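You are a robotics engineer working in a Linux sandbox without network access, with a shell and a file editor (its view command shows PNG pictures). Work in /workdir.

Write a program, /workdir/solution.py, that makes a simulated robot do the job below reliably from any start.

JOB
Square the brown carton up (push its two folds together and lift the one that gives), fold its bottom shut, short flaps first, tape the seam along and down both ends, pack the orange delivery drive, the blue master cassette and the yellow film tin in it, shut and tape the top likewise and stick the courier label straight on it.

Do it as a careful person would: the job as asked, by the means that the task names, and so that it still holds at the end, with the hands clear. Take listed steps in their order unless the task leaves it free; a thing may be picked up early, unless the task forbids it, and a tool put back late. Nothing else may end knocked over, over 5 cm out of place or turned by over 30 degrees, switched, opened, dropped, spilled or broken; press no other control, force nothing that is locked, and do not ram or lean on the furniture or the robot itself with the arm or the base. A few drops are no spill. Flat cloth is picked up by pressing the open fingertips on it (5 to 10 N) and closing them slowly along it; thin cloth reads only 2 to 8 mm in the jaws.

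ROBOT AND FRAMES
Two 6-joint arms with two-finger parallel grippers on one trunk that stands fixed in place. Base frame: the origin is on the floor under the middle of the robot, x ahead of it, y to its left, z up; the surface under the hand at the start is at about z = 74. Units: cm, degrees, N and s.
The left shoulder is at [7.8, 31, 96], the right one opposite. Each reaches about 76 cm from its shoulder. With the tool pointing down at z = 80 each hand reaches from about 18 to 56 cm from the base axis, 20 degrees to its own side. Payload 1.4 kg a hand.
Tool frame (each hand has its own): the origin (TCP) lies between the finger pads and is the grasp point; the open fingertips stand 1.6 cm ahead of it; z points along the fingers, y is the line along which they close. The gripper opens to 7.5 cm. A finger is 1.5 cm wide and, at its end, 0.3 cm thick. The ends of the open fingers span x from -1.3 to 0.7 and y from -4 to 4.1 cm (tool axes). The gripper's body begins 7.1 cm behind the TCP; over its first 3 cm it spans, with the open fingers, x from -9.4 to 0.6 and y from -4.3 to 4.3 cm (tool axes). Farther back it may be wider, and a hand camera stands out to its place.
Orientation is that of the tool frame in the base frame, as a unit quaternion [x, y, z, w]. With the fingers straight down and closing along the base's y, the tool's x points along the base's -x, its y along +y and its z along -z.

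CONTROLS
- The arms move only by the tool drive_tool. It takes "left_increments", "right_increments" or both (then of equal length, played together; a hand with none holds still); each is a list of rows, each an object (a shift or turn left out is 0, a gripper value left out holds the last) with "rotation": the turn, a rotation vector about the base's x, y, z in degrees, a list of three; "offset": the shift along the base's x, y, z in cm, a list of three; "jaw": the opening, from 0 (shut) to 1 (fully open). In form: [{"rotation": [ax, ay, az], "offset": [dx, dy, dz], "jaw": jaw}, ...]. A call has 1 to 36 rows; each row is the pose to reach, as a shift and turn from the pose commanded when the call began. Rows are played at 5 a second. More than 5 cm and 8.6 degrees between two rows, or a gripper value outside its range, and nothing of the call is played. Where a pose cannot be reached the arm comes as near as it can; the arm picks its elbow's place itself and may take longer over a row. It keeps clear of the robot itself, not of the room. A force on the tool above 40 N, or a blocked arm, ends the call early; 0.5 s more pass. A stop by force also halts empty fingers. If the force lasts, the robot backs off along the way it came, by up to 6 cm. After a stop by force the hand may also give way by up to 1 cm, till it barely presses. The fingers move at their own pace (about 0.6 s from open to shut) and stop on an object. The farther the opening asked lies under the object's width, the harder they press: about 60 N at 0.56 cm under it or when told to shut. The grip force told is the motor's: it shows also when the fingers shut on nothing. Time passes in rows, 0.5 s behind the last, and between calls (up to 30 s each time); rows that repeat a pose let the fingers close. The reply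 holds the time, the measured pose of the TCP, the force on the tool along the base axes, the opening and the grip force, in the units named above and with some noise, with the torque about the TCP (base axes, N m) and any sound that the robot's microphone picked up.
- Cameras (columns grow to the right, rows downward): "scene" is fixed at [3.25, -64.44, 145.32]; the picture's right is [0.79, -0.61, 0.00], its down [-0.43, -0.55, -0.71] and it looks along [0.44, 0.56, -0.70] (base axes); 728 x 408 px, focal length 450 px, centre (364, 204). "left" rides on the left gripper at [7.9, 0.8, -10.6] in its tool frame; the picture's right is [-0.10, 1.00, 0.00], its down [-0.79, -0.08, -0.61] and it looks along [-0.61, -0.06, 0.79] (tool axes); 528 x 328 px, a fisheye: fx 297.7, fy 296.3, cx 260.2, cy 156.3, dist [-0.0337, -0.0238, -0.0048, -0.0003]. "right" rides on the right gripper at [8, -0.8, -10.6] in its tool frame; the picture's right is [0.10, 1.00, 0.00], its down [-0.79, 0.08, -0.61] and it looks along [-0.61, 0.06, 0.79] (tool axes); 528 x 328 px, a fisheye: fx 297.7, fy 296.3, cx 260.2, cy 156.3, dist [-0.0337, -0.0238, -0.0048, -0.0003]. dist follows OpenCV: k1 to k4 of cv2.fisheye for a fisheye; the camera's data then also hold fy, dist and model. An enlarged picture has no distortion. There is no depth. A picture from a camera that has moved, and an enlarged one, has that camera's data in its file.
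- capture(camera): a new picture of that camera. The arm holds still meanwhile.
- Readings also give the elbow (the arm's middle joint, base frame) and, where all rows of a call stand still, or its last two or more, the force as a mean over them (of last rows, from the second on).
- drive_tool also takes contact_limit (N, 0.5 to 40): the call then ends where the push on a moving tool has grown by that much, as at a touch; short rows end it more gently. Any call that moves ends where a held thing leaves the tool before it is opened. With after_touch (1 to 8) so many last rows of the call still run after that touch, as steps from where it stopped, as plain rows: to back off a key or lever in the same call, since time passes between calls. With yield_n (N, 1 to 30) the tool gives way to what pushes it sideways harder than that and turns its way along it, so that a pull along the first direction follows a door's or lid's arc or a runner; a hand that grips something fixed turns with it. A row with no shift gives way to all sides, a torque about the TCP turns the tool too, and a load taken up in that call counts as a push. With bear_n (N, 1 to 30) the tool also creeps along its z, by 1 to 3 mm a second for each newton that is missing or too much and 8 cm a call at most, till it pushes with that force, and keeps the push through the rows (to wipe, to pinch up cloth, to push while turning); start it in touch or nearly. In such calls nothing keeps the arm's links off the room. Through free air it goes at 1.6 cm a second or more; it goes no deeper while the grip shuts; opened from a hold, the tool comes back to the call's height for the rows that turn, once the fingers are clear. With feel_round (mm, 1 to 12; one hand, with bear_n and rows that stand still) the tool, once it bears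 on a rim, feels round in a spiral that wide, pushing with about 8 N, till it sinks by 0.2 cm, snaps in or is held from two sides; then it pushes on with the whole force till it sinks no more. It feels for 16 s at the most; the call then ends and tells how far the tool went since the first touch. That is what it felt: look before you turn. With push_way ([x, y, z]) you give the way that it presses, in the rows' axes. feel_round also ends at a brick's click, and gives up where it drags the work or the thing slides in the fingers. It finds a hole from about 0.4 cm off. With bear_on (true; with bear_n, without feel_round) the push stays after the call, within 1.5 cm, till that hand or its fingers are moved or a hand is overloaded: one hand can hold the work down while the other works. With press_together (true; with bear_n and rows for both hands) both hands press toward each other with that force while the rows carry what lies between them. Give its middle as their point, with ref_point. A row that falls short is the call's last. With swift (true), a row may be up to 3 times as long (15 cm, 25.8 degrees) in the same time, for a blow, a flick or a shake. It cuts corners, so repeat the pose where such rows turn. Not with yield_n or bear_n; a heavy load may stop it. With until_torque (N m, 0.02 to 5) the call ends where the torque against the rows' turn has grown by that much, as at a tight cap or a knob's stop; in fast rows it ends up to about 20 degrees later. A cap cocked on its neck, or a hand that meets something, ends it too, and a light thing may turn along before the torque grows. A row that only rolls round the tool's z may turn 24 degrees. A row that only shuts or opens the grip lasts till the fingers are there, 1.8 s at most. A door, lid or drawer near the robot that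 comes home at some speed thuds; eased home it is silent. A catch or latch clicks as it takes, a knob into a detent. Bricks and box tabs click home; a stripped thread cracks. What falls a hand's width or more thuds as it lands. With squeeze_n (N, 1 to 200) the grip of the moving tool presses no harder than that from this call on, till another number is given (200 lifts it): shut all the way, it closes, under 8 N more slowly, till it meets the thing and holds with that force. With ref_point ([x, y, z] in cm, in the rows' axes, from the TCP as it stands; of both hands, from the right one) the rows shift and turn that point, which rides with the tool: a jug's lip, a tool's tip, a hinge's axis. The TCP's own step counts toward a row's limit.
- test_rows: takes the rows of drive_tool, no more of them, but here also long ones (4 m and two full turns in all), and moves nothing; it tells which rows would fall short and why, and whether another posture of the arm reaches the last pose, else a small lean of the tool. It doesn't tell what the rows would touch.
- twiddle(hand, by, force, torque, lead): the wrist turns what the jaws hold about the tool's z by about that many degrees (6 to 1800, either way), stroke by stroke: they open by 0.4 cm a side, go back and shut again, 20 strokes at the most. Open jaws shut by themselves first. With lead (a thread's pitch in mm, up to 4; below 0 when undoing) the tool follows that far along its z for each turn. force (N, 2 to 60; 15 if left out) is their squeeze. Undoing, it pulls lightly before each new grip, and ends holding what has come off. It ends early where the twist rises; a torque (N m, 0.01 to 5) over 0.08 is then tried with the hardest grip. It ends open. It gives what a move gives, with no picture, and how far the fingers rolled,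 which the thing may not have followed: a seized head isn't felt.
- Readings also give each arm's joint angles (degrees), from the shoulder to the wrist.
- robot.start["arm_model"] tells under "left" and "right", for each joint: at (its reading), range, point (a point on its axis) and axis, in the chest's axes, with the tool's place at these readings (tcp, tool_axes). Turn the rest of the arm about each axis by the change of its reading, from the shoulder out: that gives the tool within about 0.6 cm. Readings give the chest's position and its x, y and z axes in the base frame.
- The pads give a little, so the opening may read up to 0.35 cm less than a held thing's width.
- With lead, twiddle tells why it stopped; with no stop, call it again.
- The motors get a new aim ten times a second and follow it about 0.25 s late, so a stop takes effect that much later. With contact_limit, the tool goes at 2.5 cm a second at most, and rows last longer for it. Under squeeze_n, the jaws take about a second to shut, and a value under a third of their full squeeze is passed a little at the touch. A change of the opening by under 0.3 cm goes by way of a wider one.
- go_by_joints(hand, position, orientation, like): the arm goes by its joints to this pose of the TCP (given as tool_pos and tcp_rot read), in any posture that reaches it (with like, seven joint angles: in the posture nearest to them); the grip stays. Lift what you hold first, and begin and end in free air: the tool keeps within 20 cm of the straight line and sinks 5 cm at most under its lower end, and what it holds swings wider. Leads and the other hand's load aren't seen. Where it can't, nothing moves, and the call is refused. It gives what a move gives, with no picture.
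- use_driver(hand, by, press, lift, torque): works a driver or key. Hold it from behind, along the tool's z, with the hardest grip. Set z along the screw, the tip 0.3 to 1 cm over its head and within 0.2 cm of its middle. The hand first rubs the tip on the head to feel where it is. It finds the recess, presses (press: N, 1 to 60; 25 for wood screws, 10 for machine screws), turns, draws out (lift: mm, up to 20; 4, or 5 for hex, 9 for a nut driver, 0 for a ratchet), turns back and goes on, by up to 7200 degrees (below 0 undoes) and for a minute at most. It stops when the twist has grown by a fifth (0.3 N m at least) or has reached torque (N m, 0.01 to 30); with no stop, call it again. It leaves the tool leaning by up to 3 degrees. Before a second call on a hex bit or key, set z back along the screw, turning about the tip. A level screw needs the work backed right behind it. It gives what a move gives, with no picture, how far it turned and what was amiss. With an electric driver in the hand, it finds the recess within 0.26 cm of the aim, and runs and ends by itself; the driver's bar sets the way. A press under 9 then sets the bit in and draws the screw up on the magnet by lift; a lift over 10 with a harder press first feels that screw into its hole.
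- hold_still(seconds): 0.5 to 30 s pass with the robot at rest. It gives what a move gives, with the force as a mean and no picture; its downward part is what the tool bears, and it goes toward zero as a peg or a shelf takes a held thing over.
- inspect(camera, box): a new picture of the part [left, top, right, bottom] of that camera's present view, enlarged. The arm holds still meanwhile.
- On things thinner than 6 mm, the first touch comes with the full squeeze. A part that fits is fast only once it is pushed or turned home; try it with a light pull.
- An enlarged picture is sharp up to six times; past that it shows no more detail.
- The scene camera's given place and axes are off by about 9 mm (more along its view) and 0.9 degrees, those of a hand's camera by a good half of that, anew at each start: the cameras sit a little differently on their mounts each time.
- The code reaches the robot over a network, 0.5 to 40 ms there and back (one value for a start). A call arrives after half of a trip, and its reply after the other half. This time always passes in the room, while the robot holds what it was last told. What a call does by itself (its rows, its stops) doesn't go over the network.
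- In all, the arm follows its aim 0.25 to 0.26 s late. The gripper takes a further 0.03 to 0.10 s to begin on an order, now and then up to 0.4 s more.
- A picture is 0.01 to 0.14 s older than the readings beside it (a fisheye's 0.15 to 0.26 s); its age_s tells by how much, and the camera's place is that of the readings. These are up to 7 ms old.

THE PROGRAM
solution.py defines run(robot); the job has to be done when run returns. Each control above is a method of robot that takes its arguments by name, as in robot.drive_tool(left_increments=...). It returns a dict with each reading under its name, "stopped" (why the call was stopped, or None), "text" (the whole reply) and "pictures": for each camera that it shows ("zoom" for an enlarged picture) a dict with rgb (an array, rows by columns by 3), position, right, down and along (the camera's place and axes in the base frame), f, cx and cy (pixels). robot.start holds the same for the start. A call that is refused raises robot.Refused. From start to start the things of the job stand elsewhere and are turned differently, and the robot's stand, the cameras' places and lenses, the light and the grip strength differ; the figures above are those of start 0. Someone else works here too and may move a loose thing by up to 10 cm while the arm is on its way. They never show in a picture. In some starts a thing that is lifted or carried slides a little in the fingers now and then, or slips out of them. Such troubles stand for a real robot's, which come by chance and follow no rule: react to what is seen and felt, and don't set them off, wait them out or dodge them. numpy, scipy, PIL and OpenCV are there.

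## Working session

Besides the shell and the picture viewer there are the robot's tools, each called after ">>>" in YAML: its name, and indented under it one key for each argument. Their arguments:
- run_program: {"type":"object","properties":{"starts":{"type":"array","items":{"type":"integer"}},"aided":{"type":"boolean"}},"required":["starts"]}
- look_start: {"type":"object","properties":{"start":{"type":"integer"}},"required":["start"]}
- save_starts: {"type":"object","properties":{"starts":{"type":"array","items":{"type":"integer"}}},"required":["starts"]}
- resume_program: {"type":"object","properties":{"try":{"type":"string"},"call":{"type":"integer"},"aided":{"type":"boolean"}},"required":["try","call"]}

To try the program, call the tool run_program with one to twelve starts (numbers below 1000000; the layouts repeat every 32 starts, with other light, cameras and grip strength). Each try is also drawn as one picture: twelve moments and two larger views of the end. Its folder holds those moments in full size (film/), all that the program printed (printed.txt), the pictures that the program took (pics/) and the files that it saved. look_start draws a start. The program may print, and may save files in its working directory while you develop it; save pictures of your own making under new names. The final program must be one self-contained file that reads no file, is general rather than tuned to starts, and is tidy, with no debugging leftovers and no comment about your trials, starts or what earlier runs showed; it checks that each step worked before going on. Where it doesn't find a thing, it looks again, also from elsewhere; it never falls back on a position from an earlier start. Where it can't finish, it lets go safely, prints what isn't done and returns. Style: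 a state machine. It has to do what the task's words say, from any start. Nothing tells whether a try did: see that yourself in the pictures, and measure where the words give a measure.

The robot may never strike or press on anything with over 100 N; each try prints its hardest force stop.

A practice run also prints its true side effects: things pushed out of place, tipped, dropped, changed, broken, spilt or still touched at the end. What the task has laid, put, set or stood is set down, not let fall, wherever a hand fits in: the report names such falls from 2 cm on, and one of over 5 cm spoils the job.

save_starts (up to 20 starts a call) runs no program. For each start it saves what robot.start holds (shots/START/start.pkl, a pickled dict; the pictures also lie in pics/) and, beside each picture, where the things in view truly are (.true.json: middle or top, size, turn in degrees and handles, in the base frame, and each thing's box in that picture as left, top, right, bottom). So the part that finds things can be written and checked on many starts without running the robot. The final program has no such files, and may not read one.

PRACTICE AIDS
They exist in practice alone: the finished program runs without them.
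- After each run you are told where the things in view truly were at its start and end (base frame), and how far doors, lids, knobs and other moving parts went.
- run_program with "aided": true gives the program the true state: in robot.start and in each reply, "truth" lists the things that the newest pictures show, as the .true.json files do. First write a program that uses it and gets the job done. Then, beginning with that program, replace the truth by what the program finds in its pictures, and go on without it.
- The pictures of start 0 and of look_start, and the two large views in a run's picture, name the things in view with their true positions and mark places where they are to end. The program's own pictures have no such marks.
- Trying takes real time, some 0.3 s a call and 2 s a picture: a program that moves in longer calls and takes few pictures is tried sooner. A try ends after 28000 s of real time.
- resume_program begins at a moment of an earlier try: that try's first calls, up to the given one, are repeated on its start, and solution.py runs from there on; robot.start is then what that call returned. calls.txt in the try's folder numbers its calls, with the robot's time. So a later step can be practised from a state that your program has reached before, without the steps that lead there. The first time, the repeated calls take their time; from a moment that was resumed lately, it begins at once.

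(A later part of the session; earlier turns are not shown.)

View /workdir/tmp/m2.png

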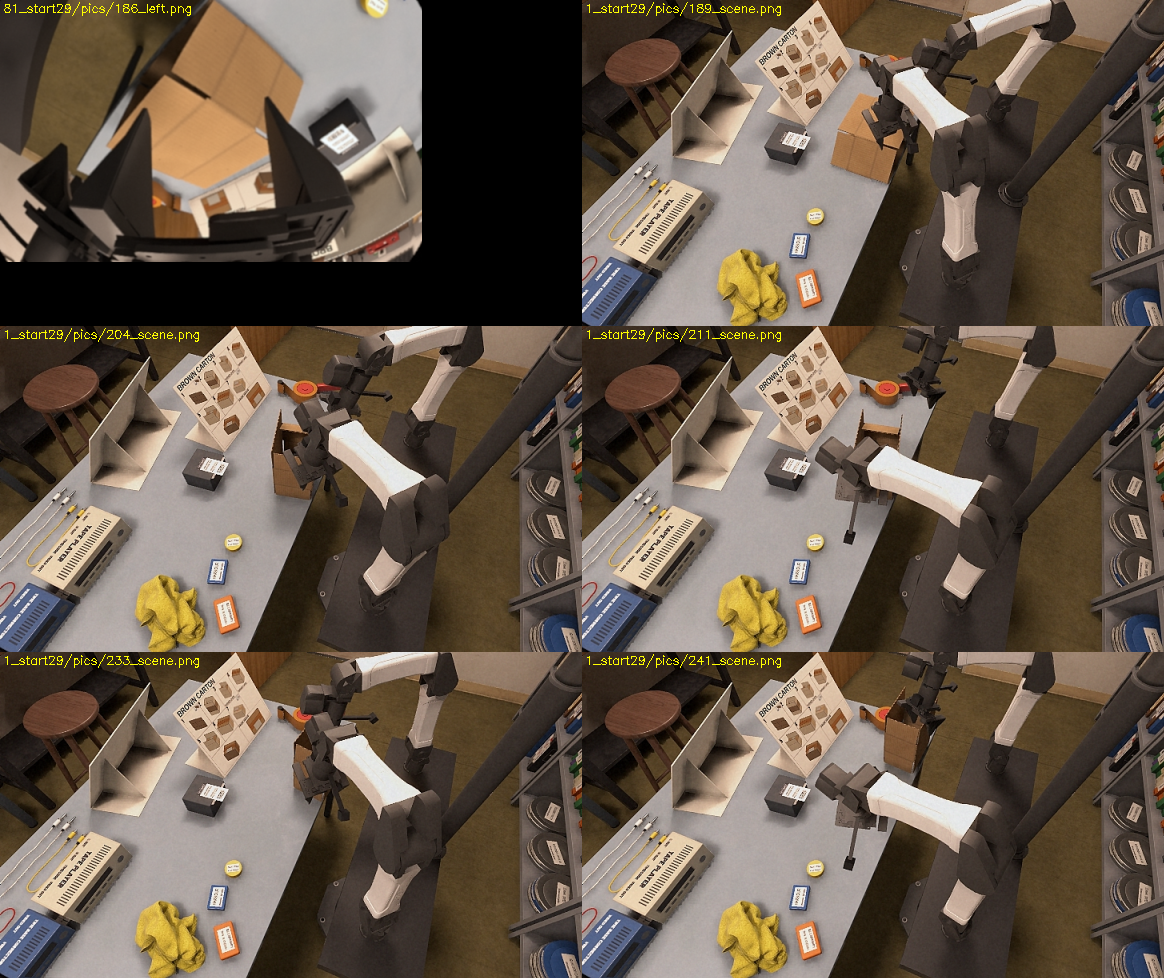

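```bash
cd /workdir && sed -n 1,470p src/f_job.py
```

```text
# ---------------------------------------------------------------- the job

class Taper:
    """Guides the gun's roller over the carton. In the lid's frame x runs along the seam, away from the robot."""

    END = 11.6  # x of the roller's axis when it touches an end wall
    PUSH = 7.0
    DRIFT = 0.04  # the laden wrist lets the roller drift left by that much for each cm that it comes nearer
    ROLLER = Gun.TAPING_HOLD.inv() @ Gun.ROLLER

    def __init__(self, arms, lid):
        self.arms, self.lid, self.trim = arms, lid, NOTHING
        self.low = -5.1 if lid.p[2] > TABLE + 13 else -4.1  # the top's tape ends where the bottom's does

    def step(self, x, z, lean, force=NOTHING):
        """The step that has the roller at x and z on the seam and the handle leaning back."""
        c, s, _ = spoke(lean)
        axes = np.array([(s, 0, -c), (c, 0, s), (0, -1, 0)]).T @ Gun.TAPING_HOLD.R
        return {"right": self.lid @ placing(self.ROLLER, (x, self.DRIFT * x, z), axes, force)}

    def far_steps(self):
        end = self.END
        return [self.step(10, 5.5, 20), self.step(8.5, 2.8, 8), self.step(end + 2.9, 2.2, 18), self.step(end + 2.9, self.low, 5),
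                self.step(end, -1, 5, -self.PUSH * X)]

    def near_steps(self):
        end, push = -self.END, self.PUSH * X
        return [self.step(-9, 1.3, 50, -6 * Z), self.step(end - 1.6, -1, 56), self.step(end, -1, 56, push),
                self.step(end, self.low, 56, push), self.step(end - 4.5, -4, 33)]

    def steadying(self, x=1, yaw=0, tilt=35):
        """Steps that press the left fingertips on the lid, out of the other arm's way."""
        return within(self.lid, *({"left": finger("left", (x, y, z), 25, tilt, -press * Z, yaw)}
                                  for y, z, press in ((5, 4, 0), (3, 0.4, 0), (3, 0.4, 21))))

    def roller(self):
        return self.lid.inv() @ (self.arms.pose("right") @ self.ROLLER)

    def sight(self, bare, view):
        """Allow for how far off the seam the roller shows in the left hand's view; `bare` is that view without the gun."""
        ys, (x, y, z) = np.arange(-70, 71) / 10, self.roller()

        def across(view, image, xs, zs):
            return view.sample(self.lid @ slab(xs, zs, ys).reshape(-1, len(ys), 3)[..., (0, 2, 1)], image.astype(np.float32))

        light = np.log(across(bare, bare.light * bare.seen, range(-1, 4), [0]).mean(0) + 0.01)
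        dip = (np.minimum(np.roll(light, 4), np.roll(light, -4)) - light) * (np.abs(ys) < 2.5)
        changed = ramp(np.abs(np.log((view.smooth + 9) / (bare.smooth + 9))).max(-1), 0.2, 0.4)
        tape = ramp(view.strength, 0.3, 0.5) * (1 + changed) - 1
        band = across(view, tape * view.seen, [x - 1.2], z - np.linspace(0.4, 1.8, 6)).mean(0)
        match = np.convolve(band, np.ones(49) / 49, "same")
        if match.max() < 0.3:
            raise Trouble("the tape gun's roller does not show over the seam")
        seam, trust = (ys[dip.argmax()], min(match.max() / 0.65, 1) ** 2) if dip.max() > 0.06 else (0.0, 0.5)
        self.lid = self.lid @ Pose(max(trust, 0.5) * (seam + y - ys[match > match.max() - 0.01].mean()) * Y)

    def roll(self, x, z, lean, push=NOTHING, slack=0.7):
        """Take the roller to a place, trimming the force on the axes that it is free on; tells if tape was heard to unwind."""
        arms, free, calls = self.arms, push == 0, len(self.arms.heard)
        limit = vec(3.0, 1.0 if push.any() else 2.0, 3.0)
        for _ in range(4):
            arms.move(self.step(x, z, lean, push + self.trim * free), speed=5, spin=25)
            miss = ((x, self.DRIFT * x, z) - self.roller()) * free
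            give = arms.model["right"].give(arms.joints("right"), self.ROLLER) @ self.lid.R
            compliance = np.radians(give.T @ (give * ArmModel.STIFFNESS[:, None]))
            self.trim = np.clip((self.trim + np.linalg.solve(compliance, miss)) * free, -limit, limit)
            if np.abs(miss[::2] if push.any() else miss).max() < slack:
                break
        if np.abs(miss[::2]).max() > 4.5:
            raise Trouble("the tape gun is held up")
        return "rip" in " ".join(arms.heard[calls:])

    def up_far_end(self):
        """Tells whether the tape was heard to take."""
        end = self.END
        self.arms.move(self.far_steps()[2], speed=8)
        self.roll(end + 2.4, self.low, 5, slack=0.4)
        self.roll(end, self.low, 5, -1.5 * X, 0.45)
        self.lid = self.lid @ Pose(np.clip(self.roller()[0] - end, -1.5, 1.5) * X)
        unwound = [self.roll(end, z, 5, -self.PUSH * X) for z in np.linspace(self.low, -2.2, 4)]
        unwound += [any(self.roll(end, z, 5, -self.PUSH * X) for z in (-1.3, -0.9, -0.5))]
        self.roll(end, -0.4, 5, -2.5 * X)
        self.roll(end, 0.2, 5, -1.2 * X)
        self.roll(end - 1.0, 1.9, 7)
        self.roll(9.2, 1.9, 7, slack=0.5)
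        self.roll(9.2, 1.4, 8, -3 * Z)
        return sum(unwound) > 1

    def begin_seam(self):
        """Roll toward the left hand, as far as it takes for the tape to hold the flaps."""
        unwound = [self.roll(x, 1.5, 9, -self.PUSH * Z) for x in (9.0, 7.7, 6.3)]
        unwound += [any(self.roll(x, 1.5, 10, -self.PUSH * Z) for x in (5.0, 4.3, 3.7))]
        if not any(unwound):
            raise Trouble("the tape did not take on the flaps")

    def finish_seam(self):
        for x in np.linspace(3.4, -9.2, 8):
            lean = np.interp(x, (-9, -5, 1, 9), (50, 34, 18, 8))
            self.roll(x, 1.5, lean, -self.PUSH * Z)
            if abs(self.roller()[1] - self.DRIFT * x) > 0.8:  # the roller has strayed, and cannot slip back while it presses
                self.roll(x, 1.7, lean)
                self.roll(x, 1.5, lean, -self.PUSH * Z)

    def down_near_end(self):
        """The gun's cheek catches on the wall's edge, so the roller hops over it. Then the gun tips till its blade cuts."""
        arms, end, push = self.arms, -self.END, self.PUSH * X
        self.roll(-10, 1.8, 54, -Z, 1.5)
        self.roll(end - 1.4, 1.3, 56, slack=1.0)
        unwound, wall = [], end
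        for z in (-0.8, -1.2, *np.linspace(-2.6, -5.6, 6)):
            if z > -2 and any(unwound):
                continue
            if z > -3 or self.roller()[2] > z + 1.7:
                self.trim, out = NOTHING, wall - (1.2 if z > -3 else 1.6)
                self.roll(out, self.roller()[2], 56, slack=3.0)
                self.roll(out, z, 56, slack=0.5)
                unwound += [self.roll(end, z, 56, 0.3 * push, 2.0)]
                wall = np.clip(self.roller()[0], end - 1.5, wall)
            unwound += [self.roll(end, z, 56, push, 2.0 if z > -2 else 1.0)]
            if self.roller()[2] < (self.low + 0.2 if sum(unwound) > 2 else -4.9):
                break
        for lean in (48, 42, 37, 32):
            calls = len(arms.heard)
            self.roll(end, self.low + 0.5, lean, 4 * X, 3.0)
            if " ".join(arms.heard[calls:]).strip().endswith("snap"):
                break
        arms.move(self.near_steps()[-1], speed=6)


class Job:
    """The state machine. Each state does one step, checks it, and returns the state to go on with."""

    def __init__(self, robot):
        self.arms = Arms(robot)
        self.carton, self.gun, self.feeder = Carton(), Gun(), Feeder()
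        self.items = [Item("delivery drive", "orange", (9.1, 5.5, 2.0), (6.4, 3.7), 3.6),
                      Item("film tin", "yellow", (5.5, 5.5, 2.1), (3.9, 2.8), -5.6),
                      Item("master cassette", "blue", (7.5, 5.2, 1.7), (6.0, 3.6), 0.5, layer=2.1)]
        self.pilot = Pilot(self.arms, [self.carton, self.gun, self.feeder, *self.items])
        self.eyes = Eyes(self.arms, self.pilot)
        self.unpacked = list(self.items)
        self.gun_home = self.flat_place = self.tape_place = self.pack_place = None
        self.held = {}  # for a hand: what it holds, and the pose in which it took it
        self.label_tilt = self.label_skew = 0.0
        self.far_end_heard, self.mended = False, collections.Counter()
        self.gaps = itertools.cycle((0.7, 0.5, 1.0))  # openings that bring the right hand's upper fingertip up to the crease

    def run(self):
        again = {self.square_up: self.lay_out, self.widen: self.lay_out, self.stand_up: self.lay_out,
                 self.short_flaps: self.spread_flaps, self.long_flaps: self.spread_flaps, self.take_gun: self.long_flaps,
                 self.tape: self.long_flaps, self.lay_gun_down: self.check_tape, self.check_tape: self.long_flaps,
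                 self.pack: self.look_inside, self.stick_label: self.check_label}
        state, troubles = self.survey, collections.Counter()
        while state:
            try:
                state = state()
            except (Trouble, self.arms.robot.Refused) as trouble:
                print(f"{state.__name__}: {trouble}")
                troubles[state] += 1
                if not self.recover() or troubles[state] > 3:
                    print(f"Not done: {state.__name__} and the steps after it.")
                    return
                state = again.get(state, state)

    def recover(self):
        """Put down what the hands hold, take them away and look at the carton; tells whether that went well."""
        arms, pilot = self.arms, self.pilot
        for _ in range(3):
            try:
                for hand in HANDS[::-1]:
                    pose, empty = arms.pose(hand), not len(pilot.cargo[hand])
                    arms.move({hand: pose}, jaws={hand: min(arms.width(hand) + 1.5, OPENING)} if empty else {})
                    rise, highest = (3.5, 25) if empty else (8.0, 41)
                    for _ in range(6):
                        if arms.pose(hand).p[2] < np.clip(pose.p[2] + rise, TABLE + 19, TABLE + highest):
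                            arms.move({hand: arms.pose(hand).shifted(3 * Z - pose.R[:, 2])}, speed=8)
                for hand in list(self.held):
                    self.put_back(hand)
                pilot.park()
                if not self.carton.taped:
                    self.carton.long = min(self.carton.long, Carton.SPRUNG)
                if self.gun_home:
                    self.eyes.locate(self.carton)
                return True
            except (Trouble, arms.robot.Refused) as trouble:
                print(f"recover: {trouble}")
        return False

    def grip(self, hand, thing, width, balls, squeeze=200):
        """Shut the fingers on a thing; `balls` fill it, in the tool frame."""
        self.arms.move(jaws={hand: 0}, squeeze_n=squeeze)
        if abs(self.arms.width(hand) - width) > 0.7:
            raise Trouble(f"the {thing.name} is not in the fingers")
        self.held[hand], self.pilot.cargo[hand] = (thing, self.arms.aim[hand]), np.array(balls)
        self.pilot.things.remove(thing)

    def let_go(self, hand, wider):
        self.arms.load[hand], self.pilot.cargo[hand] = (0.0, NOTHING), np.empty((0, 4))
        self.arms.move({hand: self.arms.aim[hand]})
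        self.arms.move(jaws={hand: min(self.arms.width(hand) + wider, OPENING)}, squeeze_n=200)
        self.pilot.things.append(self.held.pop(hand)[0])

    def leave(self, hand):
        """Let go of a thing on the table and lift the hand off it."""
        self.let_go(hand, 2.8)
        self.arms.move({hand: self.arms.aim[hand].shifted(7 * Z)})

    def put_back(self, hand):
        """Lay what a hand holds where it was taken, unless it has slipped out."""
        _, hold = self.held[hand]
        if self.arms.width(hand) > 1:
            self.pilot.park(OTHER[hand])
            self.pilot.go({hand: hold.shifted(7 * Z)})
            self.arms.move({hand: hold}, speed=6)
        self.leave(hand)

    def come_to(self, thing, hand, plan, opening):
        """Go to the first of the steps that plan() gives and look again from there; returns the steps planned anew."""
        for _ in range(4):
            self.pilot.go(plan()[0], {hand: opening})
            before = thing.frame.p
            if not self.eyes.measure(thing, self.eyes.look([hand])):
                self.eyes.locate(thing, [hand])
            if np.linalg.norm(thing.frame.p - before) < 1.5:
                steps = plan()
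                self.pilot.go(steps[0], {hand: opening})
                return steps
        raise Trouble(f"the {thing.name} does not stay in its place")

    # ---- looking round and making room

    def survey(self):
        self.eyes.survey(self.carton, [self.gun, self.feeder, *self.items])
        self.eyes.locate(self.gun, ["right"])
        for thing in (self.feeder, *self.items):
            self.eyes.locate(thing, ["left"])
        self.gun_home = self.gun.frame
        return self.turn_gun

    def turn_gun(self):
        """Slide the gun out of the carton's way, and round to where the wrist can take it for taping."""
        x, y, own = self.gun.values
        away = min(y, max(self.eyes.side + 6.5, -47.5))

        def plan(yaw, nearer, aside):
            return within(level(x - nearer, aside, yaw), {"right": Gun.TAPING_HOLD}, {"right": Gun.TAPING_HOLD.shifted(7 * Z)})

        if y > away + 2.5 or self.pilot.choose(plan, yaw=[own], nearer=[0], aside=[y])[1] < 0:
            choice, _ = self.pilot.choose(plan, yaw=range(30, 75, 10), nearer=(0, 2, 4, 6, 8), aside=[away])
            self.slide_gun(level(x - choice["nearer"], choice["aside"], choice["yaw"]))
        return self.plan

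    def plan(self):
        """Pick the places where the carton is squared up, taped and packed."""
        front, pilot = self.eyes.front, self.pilot
        fixed = Solids(self.feeder.parts() + self.gun.parts())

        def spots(x, y, outline):
            grid = [vec(x + dx, y + dy, TABLE) for dx in (0, 2, -2, -4, 4) for dy in range(-10, 15, 2)]
            return sorted(grid, key=lambda p: 2 * abs(p[0] - x) + abs(p[1] - y) - 9 * min(0, fixed.distance(p + outline).min()))[:9]

        def taping(spot, yaw):
            tapers = [Taper(self.arms, level(*spot[:2], yaw, height)) for height in (16.4, 10.1)]
            return [step for taper in tapers for step in
                    taper.far_steps() + [{**taper.steadying()[-1], **step} for step in taper.near_steps()]]

        def packing(spot, yaw):
            return [step for item in self.items for step in self.lowering(item, level(*spot[:2], yaw))]

        def squaring(spot):
            return [step for phase in self.popping(Pose(spot + 11.6 * Y)) + self.clasping(Pose(spot)) for step in phase[:7]]

        choice, _ = pilot.choose(taping, spot=spots(np.clip(front + 10, 44, 48), -3, drum(0, 0, 14.5, [3])), yaw=(-28, -33, -23))
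        self.tape_place = level(*choice["spot"][:2], choice["yaw"])
        choice, _ = pilot.choose(packing, spot=spots(np.clip(front + 9, 38, 47), max(3, front - 26), drum(0, 0, 13, [3])), yaw=(60, 50, 70))
        self.pack_place = level(*choice["spot"][:2], choice["yaw"])
        x, y = self.tape_place.p[:2]
        outline = slab(range(-12, 15, 2), range(-26, 13, 2), [3])
        self.flat_place = Pose(pilot.choose(squaring, fixed, spot=spots(x, y + 2, outline))[0]["spot"])
        return self.clear

    def clear(self):
        """Slide the things to pack out of the carton's way, to where the left hand reaches them well."""
        needed = [self.flat_place @ slab((-12, 12), (-24, 11), (0, 9)), self.flat_place @ slab((-2, 10), (10, 23), (0, 9)),
                  self.tape_place @ drum(0, 0, 14.5, (0, 9)), self.pack_place @ drum(0, 0, 13, (0, 9))]
        for item in sorted(self.items, key=lambda item: self.pilot.reach("left", item.frame.p)):
            self.make_handy(item, needed)
        return self.lay_out

    def make_handy(self, item, needed):
        neighbours = Solids(self.feeder.parts() + [other.parts()[0] for other in self.unpacked if other is not item])
        needed = Solids(needed)

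        def faults(points, spare):
            points = points + Z
            return np.maximum([item.radius + spare - needed.distance(points),
                               item.radius + spare + 1 - neighbours.distance(points),
                               item.radius + spare - 2 - self.eyes.bare_table(points),
                               self.pilot.reach("left", points) - 46 + spare,
                               29 + spare - points[..., 0]], 0).sum(0)

        for tries in range(6):
            if faults(item.frame.p, 0.0) == 0:
                return
            begin = item.frame.p
            grid = slab(range(22, 75), range(-20, 48), [TABLE])
            goal = grid[np.argmin(30 * faults(grid, 1.5) + np.linalg.norm(grid - begin, axis=1) - 1.05 * grid[:, 1])]
            if np.linalg.norm(goal - begin) < 2.0 + tries:
                return
            self.drag(item, self.slide_way(item, goal, grid[::2]))
            self.eyes.locate(item, ["left"])
        raise Trouble(f"the {item.name} could not be slid within reach")

    def slide_way(self, item, goal, turns):
        """A way over the table with one turn, clear of the feeder and, as far as can be, of the other things."""
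        begin, shares = item.frame.p, np.linspace(0, 1, 12)[:, None, None]
        hard, soft = Solids(self.feeder.parts()), self.pilot.solids(item)
        costs = 0
        for end in (begin, goal):
            points = end + shares * (turns - end) + 0.5 * Z
            short = [weight * np.maximum(item.radius + 1 - room, 0) ** 2 for weight, room in
                     ((3, hard.distance(points)), (1, soft.distance(points)), (1, self.eyes.bare_table(points) + 2),
                      (1, points[..., 0] - 30 + item.radius))]
            costs = costs + np.linalg.norm(turns - end, axis=1) * (1 + np.sum(short, 0).mean(0))
        return [begin, turns[np.argmin(costs)], goal]

    def drawing(self, thing, hand, points):
        """Steps that press a fingertip on a thing at the first point and draw it through the others."""
        pilot = self.pilot

        def plan(pitch, roll, yaw):
            def at(point, force=NOTHING):
                lean = np.interp(pilot.reach(hand, point), (25, 45, 56, 62), (8, 22, 25, 35)) + pitch
                return {hand: finger(hand, point, lean, 0, force, pilot.outward(hand, point) + yaw, roll)}

            pulls = [at(b, 3 * unit(b - a + 1e-6) - 5 * Z) for a, b in zip(points, points[1:])]
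            return [at(points[0] + 3.5 * Z), at(points[0], -5 * Z), *pulls, at(points[-1]), at(points[-1] + 4 * Z)]

        return pilot.steps(plan, pilot.solids(thing), pitch=(0, -8, 5, -16), roll=(0, -25, 25), yaw=(0, 20, -20))

    def drag(self, item, way):
        """Draw a thing over the table with a fingertip on its middle, or, from far off, between the fingers."""
        arms, pilot = self.arms, self.pilot
        way = np.vstack([np.linspace(a, b, 8)[:-1] for a, b in zip(way, way[1:])] + way[-1:])
        hand = "right" if pilot.reach("left", way[0]) > max(pilot.reach("right", way[0]), 62) else "left"
        pinch = pilot.reach(hand, way[0]) > 63
        if pinch or hand == "right":
            way = way[:np.argmax(pilot.reach("left", way) < 58) + 1]

        def plan():
            points = way + np.outer(np.linspace(1, 0, len(way)), item.frame.p - way[0])

            def pinching(pitch, share):
                outward = pilot.outward(hand, points[0])
                yaw = outward + share * wrap(item.values[2] - outward, 180) * (not item.round)
                grip = 1.6 * Z + (3.8 - item.length / 2) * spoke(yaw)
                return [{hand: finger(hand, point + grip, pitch, yaw=yaw)} for point in (points[0] + 4 * Z, *points, points[-1] + 5 * Z)]

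            if pinch:
                return pilot.steps(pinching, pilot.solids(item), pitch=(42, 46, 50, 53), share=(1.0, 0.7))
            return self.drawing(item, hand, points + (item.height - 0.1) * Z)

        pilot.park(OTHER[hand])
        _, touch, *pulls, away = self.come_to(item, hand, plan, OPENING * pinch)
        if np.linalg.norm(item.frame.p - way[0]) > 3:
            return
        arms.move(touch, speed=5)
        arms.move(jaws={hand: 0})
        arms.move(*pulls, speed=5 if pinch else 9)
        arms.move(jaws={hand: OPENING * pinch})
        arms.move(away)
        item.values[:2] = way[-1, :2]

    def lay_out(self):
        """Slide the flat carton to where both its folds are free."""
        carton = self.carton
        others, outline = self.pilot.solids(carton), slab(np.linspace(-11.5, 11.5, 9), np.linspace(-23, 10, 12), [1])
        for _ in range(4):
            self.eyes.locate(carton)
            begin = carton.frame @ Pose(R=turn(Z, -90))
            if carton.values[3] > carton.AJAR:
                return self.widen if carton.lying else self.spread_flaps
            if (begin.gap(self.flat_place) < (1.8, 7)).all():
                return self.square_up

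            def frames(aside):
                return [begin.shifted(aside).toward(self.flat_place, share) for share in np.linspace(0, 1, 6)]

            def room(aside):
                return min(2.0, *(others.distance(frame @ outline).min() for frame in frames(aside))) - 0.05 * np.abs(aside).sum()

            way = [begin] + frames(max(slab((0, -3), (1, 4, 7), [0]), key=room))
            over, *steps = together(*(self.drawing(carton, hand, [frame @ vec(0, 11 * side - 6.5, 0.8) for frame in way])
                                      for hand, side in SIDE.items()))
            self.pilot.go(over, dict.fromkeys(HANDS, 0))
            self.arms.move(*steps, speed=8)
            carton.values[:3] = *self.flat_place.p[:2], heading(self.flat_place.R[:, 1])
        raise Trouble("the flat carton did not slide to its place")

    # ---- squaring the carton up

    @staticmethod
    def popping(anchor, span=33.0):
        """Steps that slide the fingertips against the flat carton's folds, lift the right one and push ever harder.

        The walls give only to a push right on the creases, whose heights the slanted fingers take from the table.
        """
        def step(angle, length, push, up=0.0, slid=0.0, tilt=50):
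            along = turn(X, -angle) @ -Y
            return {"left": finger("left", (0, -slid, 0.2 + up), 10, tilt, 0.9 * push * along[1] * Y - (2.5 + 0.15 * push) * (up == 0) * Z),
                    "right": finger("right", length * along + (0.4 + up) * Z, 10, 30, -push * along - 3 * (angle + up == 0) * Z)}

        def arc(corners, pushes):
            folds = [20 * X + 13 * spoke(corner) for corner in corners]
            return [step(heading(fold), np.linalg.norm(fold) + span - 33, push) for fold, push in zip(folds, pushes)]

        phases = ([step(0, 36.8, 0, up, tilt=-5) for up in (4, 0)], [step(0, 36.8, push, slid=3.2, tilt=-5) for push in (1, 5)],
                  [step(angle, span, 8) for angle in (0, 2, 7, 12)], [step(12, span, push) for push in range(11, 25, 3)],
                  arc((45, 60, 75, 88, 106), (5, 5, 5.5, 6, 6)), arc((75, 55, 42), (2, 1, 0)) + [step(14, 34, 0, 3)])
        return [within(anchor, *phase) for phase in phases]

    @staticmethod
    def widening(anchor, corner):
        """Steps that come down beside the partly opened carton and push its raised fold on past square; and steps that let go."""
        def step(angle, push=0.0, gap=0.0, up=0.0):
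            c, s, _ = spoke(angle)
            force = min(push / s, 9) * Y
            return {"left": finger("left", (0, gap, 0.1 + up), 10, max(angle - 55, -5), -0.9 * force - 4 * (up == 0) * Z),
                    "right": finger("right", (0, -21 - 13 * c - gap, max(13 * s - 2.6, 0.8) + up), 10, 7 - angle / 6, force)}

        return (within(anchor, step(corner, 0, 3, 6), step(corner, 0, 2.5), step(corner),
                       *(step(angle, 4.5) for angle in np.linspace(corner, 106, 5))),
                within(anchor, step(70, 1), step(52), step(45, 0, 2.5, 6)))

    def pop(self, anchor):
        """Push the folds together and lift the right one, till the creases give."""
        arms = self.arms

        def span():
            return np.linalg.norm(arms.tip("left") - arms.tip("right"))

        def from_here():
            if not 30.0 < span() < 34.5:
                raise Trouble("the flat carton is not between the fingertips")
            return self.popping(Pose((*arms.tip("left")[:2], TABLE), anchor.R), span())[2:]

        (over, down), close, *_ = self.popping(anchor)
        self.pilot.go(over, {"left": 0, "right": next(self.gaps)})
        arms.move(down, speed=6)
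        arms.move(*close, speed=3)
        arms.move(from_here()[0][0])
        lift, harder, arc, back = from_here()
        arms.move(*lift[:2], speed=0.6)
        arms.move(*lift[2:], speed=3)
        for step in harder:
            before = span()
            arms.move(step, speed=4, dwell=2)
            if span() < min(before - 0.7, 31.5):
                arms.move(*arc, speed=6, dwell=2)
                arms.move(*back, speed=6)
                return
        arms.move(*lift[::-1], over, speed=6)
        raise Trouble("the folds did not give")

    def square_up(self):
        self.pop(self.carton.frame @ Pose(11.6 * X, turn(Z, -90)))
        self.check_opened(Carton.AJAR)
        return self.stand_up if self.carton.values[3] > 44 else self.widen

    def widen(self):
```

```bash
cd /workdir && sed -n 470,910p src/f_job.py
```

```text
    def widen(self):
        """Take the raised fold on past square, so that the carton springs back no more than it has to."""
        (over, *arc), back = self.widening(self.carton.frame @ Pose(11 * X, turn(Z, -90)), self.carton.values[3])
        self.pilot.go(over, dict.fromkeys(HANDS, 0))
        self.arms.move(*arc, speed=5, dwell=2)
        self.arms.move(*back, speed=6)
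        self.check_opened(38)
        return self.stand_up

    def check_opened(self, least):
        self.carton.values[3] = Carton.SLANTED
        self.eyes.locate(self.carton)
        if self.carton.values[3] < least:
            raise Trouble("the carton did not open")

    @staticmethod
    def clasping(frame, corner=48.0, stagger=4.4):
        """Steps that push the lying, slanted carton square by its short bottom flaps and clasp it with staggered fingertips."""
        def step(angle, gap=0.0, push=0.0, tilt=-3):
            c, s, _ = spoke(angle)
            up, out = vec(0, -c, s), vec(0, s, c)
            left = vec(-7.5, 10, 0.35) + (9.9 - stagger) * up + (0.55 + gap) * out
            edge = vec(-8.2, -10, 0.35) + 12.7 * up - 0.35 * out
            right = edge - (0, gap + (1.1 if tilt < 20 else 0.2), 2.8)
            force = push / s * unit(left - (edge if tilt < 20 else right))
            return {"left": finger("left", left, 30, 35 + 0.62 * (angle - 48), -force - push * max(c, 0) * Z),
                    "right": finger("right", right, 30, tilt, force)}

        return [within(frame, step(corner, 3.5)),
                within(frame, step(corner), *(step(angle, 0, 4) for angle in np.linspace(corner, 98, 5)), step(96, 0, 4.2, 65))]

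    def stand_up(self):
        """Lift the carton by its short bottom flaps, so that it swings bottom up, and crease them to hold it square."""
        carton, arms = self.carton, self.arms
        frame = carton.frame @ Pose(R=turn(Z, -90))
        stagger = np.interp(carton.values[3], (40, 56), (5.2, 3.0))  # more of it would skew the carton the other way
        near, clasp = self.clasping(frame, carton.values[3], stagger)
        self.pilot.go(near[0], dict.fromkeys(HANDS, 0))
        arms.move(*clasp, speed=4)
        begin = Pose((arms.tip("left") + arms.tip("right")) / 2, frame.R)
        first = begin.inv() @ arms.tip("left")
        last = np.linalg.norm(first) * unit(vec(-0.44 * stagger, 10, 0))
        end = level(*self.flat_place.p[:2], 0, 21.2)

        def holding(left, pitch, tilt=65, push=4.2, press=0.0):
            return {hand: finger(hand, side * left, pitch, tilt, -side * push * unit(left) - press * Z) for hand, side in SIDE.items()}

        high = end.shifted(vec(-3.5, 0, 1.8))
        lift = [within(begin.toward(high, share), holding(np.linalg.norm(first) * unit(first + (last - first) * share ** 2),
                                                          30 - 15 * share))[0] for share in (0, 0.3, 0.6, 0.85, 1)]
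        arms.move(*lift, speed=6, dwell=3)
        crease = within(end, holding(last, 15))
        for inward, lower, tilt, push, press in ((0, 0.8, 62, 8, 0), (1.2, 1.2, 57, 9, 0), (2.2, 2.5, 49, 7, 3),
                                                 (3.0, 3.3, 41, 4, 5), (3.5, 4.8, 33, 1, 5)):
            crease += within(end.shifted(-lower * Z), holding(last - inward * Y, 15, tilt, push, press))
        arms.move(*crease, speed=4)
        arms.move(*within(end, holding(last + 5 * Y, 15, 30, 0)), speed=6)
        fallen, carton.values = carton.values, vec(*end.p[:2], 97, 95)
        carton.lying, carton.short = False, carton.CREASED
        try:
            self.eyes.locate(carton)
        except Trouble:
            carton.lying, carton.short, carton.values = True, 0, fallen
            raise
        if abs(carton.values[3] - 90) > 30:
            raise Trouble("the carton does not stand square")
        return self.short_flaps

    # ---- flaps

    def facing(self, yaw, height=0.0):
        """The standing carton's frame, by whichever end heads nearer to `yaw`."""
        x, y, own = self.carton.values[:3]
        return level(x, y, yaw + wrap(own - yaw, 180), height)

    def fold(self, steps, stops, speed, slack=3.5):
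        """Fold a flap with each hand. At the stops the fingertips must have kept up, or they go back the way they came."""
        arms = self.arms
        self.pilot.go(steps[0], dict.fromkeys(HANDS, 0))
        for first, last in zip((0, *stops), stops):
            arms.move(*steps[first + 1:last + 1], speed=speed)
            if arms.lag() > slack:
                arms.move(*({hand: pose.shifted(NOTHING) for hand, pose in step.items()} for step in steps[last::-1]), speed=speed)
                raise Trouble("a flap did not fold")

    def spread_flaps(self):
        """Ease the long flaps apart, since the short ones catch on a long flap that leans in."""
        carton = self.carton
        if carton.long:
            return self.long_flaps
        self.swing(level(*self.flat_place.p[:2], 80), (15.0, 35.0))
        frame = self.facing(80, carton.lid + 4.9)

        def plan(pitch, tilt):
            return [{hand: finger(hand, frame @ (side * y * Y + z * Z), pitch, tilt, side * push * frame.R[:, 1]) for hand, side in SIDE.items()}
                    for y, z, push in ((4, 4, 0), (4, 0, 0), (5.8, 0, 0), (7.3, 0, 3), (5.8, 0, 0), (4.5, 0, 0), (4.5, 4, 0))]

        over, *steps = self.pilot.steps(plan, self.pilot.solids(carton), pitch=(15, 25, 35), tilt=(30, 22, 38))
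        self.pilot.go(over, dict.fromkeys(HANDS, 0))
        self.arms.move(*steps, speed=6)
        self.eyes.locate(carton)
        return self.short_flaps

    def short_flaps(self):
        """Bend the short flaps far in, one while the other keeps the carton square, so that they spring back level."""
        carton = self.carton
        frame = self.facing(90, carton.waist + carton.SHORT_HINGE) @ Pose(R=turn(Z, -90))
        stagger = np.interp(carton.values[3], (60, 85, 95, 120), (-3, 0, 0, 3))  # staggered fingertips push the carton square
        creased = not carton.floored and abs(carton.values[3] - 90) < 14

        def plan(hand, pitch, tilt):
            def on(angle, push=0.0, gap=0.0):
                c, s, _ = spoke(angle)
                normal = vec(0, c, s)
                aside = SIDE[hand] * stagger / 2 * np.interp(angle, (45, 85), (1, 0)) * X
                reach = np.interp(angle, (0, 34, 51), (4.1, 4.6, 5.6)) if creased else 5.6
                at = vec(-1.2, 10.17 - reach * s, reach * c) + (0.4 + gap) * normal - aside
                tilts = (tilt if carton.floored else tilt + 20, tilt, 18, 7)
                return either(hand, at, pitch, np.interp(angle, (0, 28, 90, 155), tilts), push * (aside / 10 - normal))

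            fold = [on(angle, np.clip(0.25 * (angle - carton.short), 0, 5.5)) for angle in np.linspace(0, 120, 8)]
            bend, wait = [on(138, 5.5), on(156, 6), on(156, 6), on(138, 4), on(120, 2.5)], [on(120, 4)] * 5
            return within(frame, on(0, 0, 3 + abs(stagger) / 3), *fold, *(bend + wait if hand == "left" else wait + bend), on(95), on(75), on(75, 0, 9))

        steps = self.pilot.pair(plan, self.pilot.solids(carton), tilt=(40, 30, 20), pitch=(16, 20))
        self.fold(steps, (4, 10, 15), 6)
        self.arms.move(*steps[16:], speed=6)
        carton.short = 88
        self.eyes.locate(carton)
        return self.long_flaps

    def carry(self, *way):
        """Take the standing carton between two fingertips, one on each long side, and their middle through the frames."""
        def plan(hand, pitch, tilt):
            def at(frame, push=4.0, gap=0.0):
                return within(frame, either(hand, (7.1 + gap) * Y, pitch, tilt, -push * Y))[0]

            return [at(way[0], 0, 3), at(way[0], 0), *map(at, way), at(way[-1], 0), at(way[-1], 0, 3.5)]

        for tilts in ((60, 55, 50), (44, 38, 32)):  # the steeper the fingers, the less they hold
            beside, *steps = self.pilot.pair(plan, self.pilot.solids(self.carton), pitch=(15, 25, 35, 45, 55), tilt=tilts)
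            if min(map(self.pilot.margin, steps)) > -0.3:
                break
        self.pilot.go(beside, dict.fromkeys(HANDS, 0))
        self.arms.move(*steps, speed=5)

    def swing(self, place, tolerance=(2.0, 6.0)):
        """Slide the standing carton round to a place."""
        carton = self.carton
        for _ in range(4):
            begin = self.facing(heading(place.R[:, 0]))
            if (begin.gap(place) < tolerance).all():
                return
            if carton.long:
                self.carry(*(begin.toward(place, share).shifted(3.8 * Z) for share in (0, 0.5, 1)))
            else:
                self.tow(begin, place)
            carton.values[:3] = *place.p[:2], heading(place.R[:, 0])
            self.eyes.locate(carton)
            tolerance = 1.25 * np.array(tolerance)
        raise Trouble("the carton did not slide to its place")

    def tow(self, begin, place):
        """Pinch an open long flap and draw the carton by it."""
        arms, least = self.arms, wrap(heading(place.R[:, 0]) - heading(begin.R[:, 0]))

        def plan(hand, side, back, lean, pitch, angle):
            hold = Pose((0, side * 6.67, self.carton.lid + 4.4), turn(Z, back) @ turn(Y, -lean) @ DOWN)
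            way = [Pose(begin.toward(place, share).p, turn(Z, share * angle) @ begin.R) @ hold for share in np.linspace(0, 1, 7)]
            first, last = (Pose(pose.p + 5 * Z, turn(spoke(self.pilot.outward(hand, pose.p) - 90), pitch) @ pose.R)
                           for pose in (way[0], way[-1]))
            return [{hand: pose} for pose in (first, *way, last)]

        steps = self.pilot.steps(plan, self.pilot.solids(self.carton), hand=("right", "left"), side=(1, -1), back=(0, 180),
                                 lean=(0, 15, -15, 30, -30), pitch=(10, 25), angle=(least, least - math.copysign(180, least)))
        (hand,) = steps[0]
        self.pilot.park(OTHER[hand])
        self.pilot.go(steps[0], {hand: 4.5})
        arms.move(steps[1], speed=6)
        arms.move(jaws={hand: 0})
        arms.move(*steps[2:-1], spin=30, speed=10)
        arms.move(jaws={hand: 3.5})
        arms.move(steps[-1], speed=8)

    def long_flaps(self):
        """Fold both long flaps down and leave the left hand's open fingers across the seam."""
        carton, arms = self.carton, self.arms
        self.swing(self.tape_place)
        lid = self.facing(0, carton.lid)

        def plan(hand, pitch, tilt, x):
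            def on(angle, gap=0.0):
                c, s, _ = spoke(angle)
                normal = vec(0, c, s)
                at = vec(x, 6.67 - 5.4 * s, 5.4 * c - 0.18) + (0.4 + gap) * normal
                return either(hand, at, pitch, tilt - angle * 20 / 90, -min(0.3 * angle, 7.5) * normal)
            return within(lid, on(0, 2.5), *(on(angle) for angle in (0, 10, 25, 40, 55, 70, 80, 90)))

        steps = self.pilot.pair(plan, self.pilot.solids(carton), pitch=(15, 25, 35, 45, 55), tilt=(48,), x=(0, -2, -4))
        self.fold(steps, (5, 8), 4, 6.0 if carton.long else 3.5)
        if any((lid.inv() @ arms.tip(hand))[2] > 1.8 for hand in HANDS):
            raise Trouble("the long flaps did not go down")
        carton.long = 90

        def spread(y, z, press=0.0):
            return {"left": finger("left", (-4.3, y, z), 33, 0, -press * Z)}

        keep = finger("right", lid.inv() @ arms.tip("right"), 10, 52, -8.5 * Z)
        arms.move(*within(lid, {"left": finger("left", (-2, 4.3, 7.5), 35, 20), "right": keep}))
        arms.move(*within(lid, spread(1.8, 6.5)), jaws={"left": 3.6})
        arms.move(*within(lid, spread(1.3, 4), spread(0.1, 2.5, 5), spread(-0.3, 0.5, 8), spread(-0.1, 0.5, 22)), speed=4)
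        arms.move(*within(lid, {"right": finger("right", (0, -10, 6), 10, 52)}))
        return self.take_gun

    # ---- taping

    def slide_gun(self, goal):
        """Slide the gun round over the table by its handle."""
        gun, hold = self.gun, Gun.SLIDING_HOLD
        self.grasp_gun(hold, 3.0)
        self.arms.move(*({"right": gun.frame.toward(goal, share) @ hold} for share in np.linspace(0, 1, 6)))
        gun.values[:] = *goal.p[:2], heading(goal.R[:, 0])
        self.leave("right")
        self.eyes.locate(gun, ["right"])

    def grasp_gun(self, hold, borne):
        gun, to_tool = self.gun, hold.inv()
        _, grasp = self.come_to(gun, "right", lambda: within(gun.frame, {"right": hold.shifted(9 * Z)}, {"right": hold}), 6)
        self.arms.move(grasp, speed=8)
        self.grip("right", gun, 2.2, np.column_stack([to_tool @ [(0, 0, 2.9), Gun.ROLLER, (-17.5, -2.5, 2.9)], (6.0, 3.0, 2.0)]))
        self.arms.load["right"] = (borne, to_tool @ Gun.MIDDLE)

    def take_gun(self):
        """Take the gun with the camera on the roller's side."""
        arms = self.arms
        self.eyes.locate(self.gun, ["right"])
        self.turn_gun()
        self.grasp_gun(Gun.TAPING_HOLD, Gun.WEIGHT)
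        hold = arms.aim["right"]
        arms.move({"right": hold.shifted(Z)}, {"right": hold.shifted(9 * Z)}, speed=8)
        return self.tape

    def tape(self):
        """Roll tape up the far end, along the seam and down the near end, and tip the gun to cut it."""
        carton, arms, pilot = self.carton, self.arms, self.pilot
        lid = self.facing(0, carton.lid)
        taper, bare = Taper(arms, lid), self.eyes.look(["left"])
        pilot.go(taper.far_steps()[0])
        arms.move(taper.far_steps()[1], speed=6)
        taper.sight(*bare, *self.eyes.look(["left"]))
        self.far_end_heard = taper.up_far_end()
        taper.begin_seam()
        carton.taped = True

        def aside(yaw, pitch):
            return within(lid, {"left": finger("left", (0, 17, 7), pitch, 0, yaw=yaw)})

        arms.move(*within(lid, *({"left": finger("left", at, pitch)} for at, pitch in (((-5, 0, 0.5), 33), ((-6, 2, 3), 40), ((-6, 9, 3), 40)))), speed=8)
        arms.move(*pilot.steps(aside, pilot.solids(), yaw=(-30, -15, 0), pitch=(35, 45)))
        taper.finish_seam()

        def steady(**values):
            return [{**left, **right} for right in [{}] + taper.near_steps() for left in taper.steadying(**values)]

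        steadying = pilot.steps(steady, x=(1, 3, -1, 5), yaw=(0, -20, 20), tilt=(35, 28, 42))[:3]
        pilot.go(steadying[0], {"left": 0})
        arms.move(*steadying[1:], speed=6)
        taper.down_near_end()
        arms.move(*steadying[::-1], speed=10)
        return self.lay_gun_down

    def lay_gun_down(self):
        self.put_back("right")
        return self.check_tape

    def check_tape(self):
        """Look for gaps in the tape, along the seam and down both ends, and feel whether it holds the flaps down."""
        carton, eyes = self.carton, self.eyes
        views = eyes.locate(carton)
        lid = self.facing(0, carton.lid)
        far, near = (lid @ Pose(R=turn(Z, yaw)) @ Pose(10.35 * X, turn(Y, 90)) for yaw in (0, 180))
        views += eyes.lookout({"right": far @ (15 * Z)}, 7, aside=90, lean=0) + eyes.lookout({"left": near.p}, 7, lean=30)
        stretches = (eyes.tape_contrast(views, lid, range(-9, 10)), eyes.tape_contrast(views, near, (1, 2, 3)),
                     np.nan_to_num(eyes.tape_contrast(views, far, (1, 2, 3))) + self.far_end_heard)
        if self.feel(carton.lid + 1.2):
            carton.taped = False
            raise Trouble("the tape does not hold the flaps")
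        if any((np.maximum(contrast[1:], contrast[:-1]) < 0.12).any() for contrast in stretches):
            self.mended[carton.floored] += 1
            if self.mended[carton.floored] < 3:
                return self.long_flaps
            print("Not done: the tape seems to have a gap.")
        return self.take_label if carton.floored else self.turn_over

    def feel(self, height):
        """Tells whether the left fingertips meet a long flap on their way down to a height."""
        def plan(pitch):
            return within(self.facing(0, height), *({"left": finger("left", (0, 3, z), pitch)} for z in (6, 0)))

        over, down = self.pilot.steps(plan, pitch=(15, 25, 35))
        self.pilot.go(over, {"left": 0})
        self.arms.move(down, speed=6, dwell=1)
        push = self.arms.push("left")
        self.arms.move(over)
        return push[2] < -4.5

    # ---- turning over and packing

    def turn_over(self):
        """Lift the carton by the long flaps that it stands on, so that it swings round, and set it on its bottom."""
        carton, others = self.carton, self.pilot.solids(self.carton)
        self.swing(self.tape_place, (3.0, 12.0))
        begin, swept = self.facing(0), slab(range(0, 19, 2), (-8, 0, 8), [5])
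        frame = max((level(*begin.p[:2], yaw) for yaw in (0, -10, -20, -30)), key=lambda f: min(others.distance(f @ swept).min(), 0))
        way = ((-2.8, 3.8), (-1.5, 7), (0, 11), (-2, 13.7), (-2, 16.5), (0, 19.7), (2.8, 19.7), (2.8, 12.7))
        self.carry(begin @ Pose((-2.8, 0, 3.8)), *(frame @ Pose((x, 0, z)) for x, z in way))
        carton.floored, carton.taped, carton.short, carton.long = True, False, 0, 0
        self.eyes.locate(carton)
        if self.feel(carton.lid + carton.FLAP - 2.3):
            carton.floored, carton.taped, carton.short, carton.long = False, True, 90, 90
            raise Trouble("the carton did not swing round")
        return self.pack

    def lowering(self, item, frame):
        """Steps that take an item into the carton, the hand leaning to keep its camera and wrist off the flaps."""
        end = np.sign(item.place)
        x = end * max(abs(item.place), 2.5)
        return within(frame, *({"left": finger("left", (x, -1.1, z), -12 if item.layer else -17, -11 * end, yaw=90 + 90 * end)}
                               for z in (20, 6 + item.layer, 2.1 + item.layer)))

    def pack(self):
        """Put the next item into the carton."""
        carton, arms, pilot, item = self.carton, self.arms, self.pilot, self.unpacked[0]
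        self.swing(self.pack_place, (3.0, 10.0))
        pilot.park("right")
        self.eyes.locate(item, ["left"])
        self.make_handy(item, [carton.frame @ slab((-10.5, 10.5), (-7, 7), (0, 9))])
        frame = self.facing(heading(self.pack_place.R[:, 0]))
        over, low, down = self.lowering(item, frame)
        offset = max(2.5 - abs(item.place), 0)

        def plan(yaw, lean):
            return within(item.frame @ Pose(R=turn(Z, yaw)), *({"left": finger("left", (-offset, 0, z), -lean)} for z in (5, 0.45)))

        above, grasp = self.come_to(item, "left", lambda: pilot.steps(
            plan, pilot.solids(item), OPENING, yaw=range(0, 360, 45 if item.round else 180),
            lean=np.arange(12 if item.layer else 17, -4, -2.5)), OPENING)
        arms.move(grasp, speed=6)
        self.grip("left", item, item.width, [(side * (item.length / 2 - 3) - offset, 0, 1.0, 2.5) for side in (1, -1)], 30)
        arms.move(above, speed=8)
        pilot.go(over)
        arms.move(low, speed=10)
        arms.move(down, speed=4)
        self.let_go("left", 1.2)
        arms.move(low, over, speed=10)
        return self.look_inside

    def look_inside(self):
        """See whether the item lies in the carton; if not, it is fetched again."""
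        item, frame = self.unpacked[0], self.facing(heading(self.pack_place.R[:, 0]))
        self.pilot.go(self.lowering(item, frame)[0], {"left": OPENING})
        (view,) = self.eyes.look(["left"])
        if all(view.area(colour, frame.shifted((2.7 + item.layer) * Z), 18, 11) > 2 for colour in item.patches):
            self.unpacked.remove(item)
            item.values = None
        self.eyes.locate(self.carton)
        return self.pack if self.unpacked else self.spread_flaps

    # ---- label, and tidying up

    def take_label(self):
        """Pinch the label's free end and peel it off the feeder."""
        arms, pilot, feeder = self.arms, self.pilot, self.feeder
        self.swing(self.tape_place, (4.0, 10.0))
        self.eyes.locate(feeder, ["left"])

        def plan(pitch, tilt):
            return within(feeder.frame, *({"left": finger("left", (x, 0, z), pitch, tilt, roll=-90)}
                                          for x, z in ((-8, 8), (-3.8, 7.5), (-6.8, 9), (-11, 14))))

        choice, _ = pilot.choose(plan, pilot.solids(feeder), 3.4, pitch=(65, 60, 55), tilt=(10, 20, 30, 40, 0))
        before, edge, *away = plan(**choice)
        self.label_tilt, self.label_skew = choice["tilt"], 0.0
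        pilot.go(before, {"left": 3.4})
        arms.move(edge, speed=5)
        arms.move(jaws={"left": 0})
        arms.move(*away, speed=4)
        (behind,) = self.eyes.look(["left"])
        pilot.cargo["left"] = np.array([(0, 0, z, 4.0) for z in (4, 8)])
        pilot.go(self.offering(-2, -4.5, 8))
        label = Pose(arms.tip("left"), self.facing(0).R @ turn(Y, 30)) @ Pose(3.9 * X)
        match, skew = self.eyes.find_label(self.eyes.lookout({"right": label.p}, 7, lean=0), label)
        if match < 0.25 and behind.area("pale", feeder.frame @ Pose((0.9, 0, 7.5)), 5, 5) > 10:
            pilot.cargo["left"] = np.empty((0, 4))
            raise Trouble("the label stayed on its feeder")
        if match > 0.3 and abs(skew) > 7:  # it has turned in the fingers
            self.label_skew = 0.7 * skew
        return self.stick_label

    def offering(self, x, y, z):
        """The step that holds the label, sloping down along the seam, at a place over the lid."""
        pose = finger("left", (x, y, z), 64, self.label_tilt, yaw=-self.label_skew, roll=-90)
        return {"left": self.facing(0, self.carton.lid) @ pose}

    def stick_label(self):
        """Lay the label's far end on the lid, hold it there with the right hand, slip the left one out and press it on."""
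        arms, pilot, left = self.arms, self.pilot, self.offering

        def right(x, z, press=0.0):
            return {"right": self.facing(0, self.carton.lid) @ finger("right", (x, 0, z), 35, 0, -press * Z, yaw=65)}

        arms.move(left(-2, 0, 8))
        arms.move(left(-2, 0, 4.5), left(-3.1, 0, 1.6), speed=3)
        pilot.cargo["left"] = np.zeros((1, 4))
        pilot.go(right(4, 4), {"right": 0})
        pilot.cargo["left"] = np.empty((0, 4))
        arms.move(right(4, 0.3), right(4, 0.3, 8), speed=5)
        arms.move(left(-3.1, 0, 1.8), jaws={"left": 1.1}, dwell=3)
        arms.move(left(-5.4, 0, 2.2), left(-8, 0, 2.5), left(-10, 0, 5), speed=4)
        pilot.park("left")
        arms.move(right(4, 0.3), right(4, 3), right(-3, 3), right(-3, 0.3), right(-3, 0.3, 8), right(-3, 0.3), right(-3, 5), speed=5)
        return self.check_label

    def check_label(self):
        views = self.eyes.locate(self.carton)
        match, skew = max(self.eyes.find_label([view], self.facing(0, self.carton.lid)) for view in views)
        if match < 0.25 or abs(skew) > 8:
            print("Not done: the label does not lie straight on the lid.")
        return self.tidy

    def tidy(self):
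        """Slide the gun back to where it lay and take the hands away."""
        self.eyes.locate(self.gun, ["right"])
        if (self.gun.frame.gap(self.gun_home) > (2.5, 12)).any():
            self.slide_gun(self.gun_home)
        self.pilot.park()
        return None


def run(robot):
    Job(robot).run()
```

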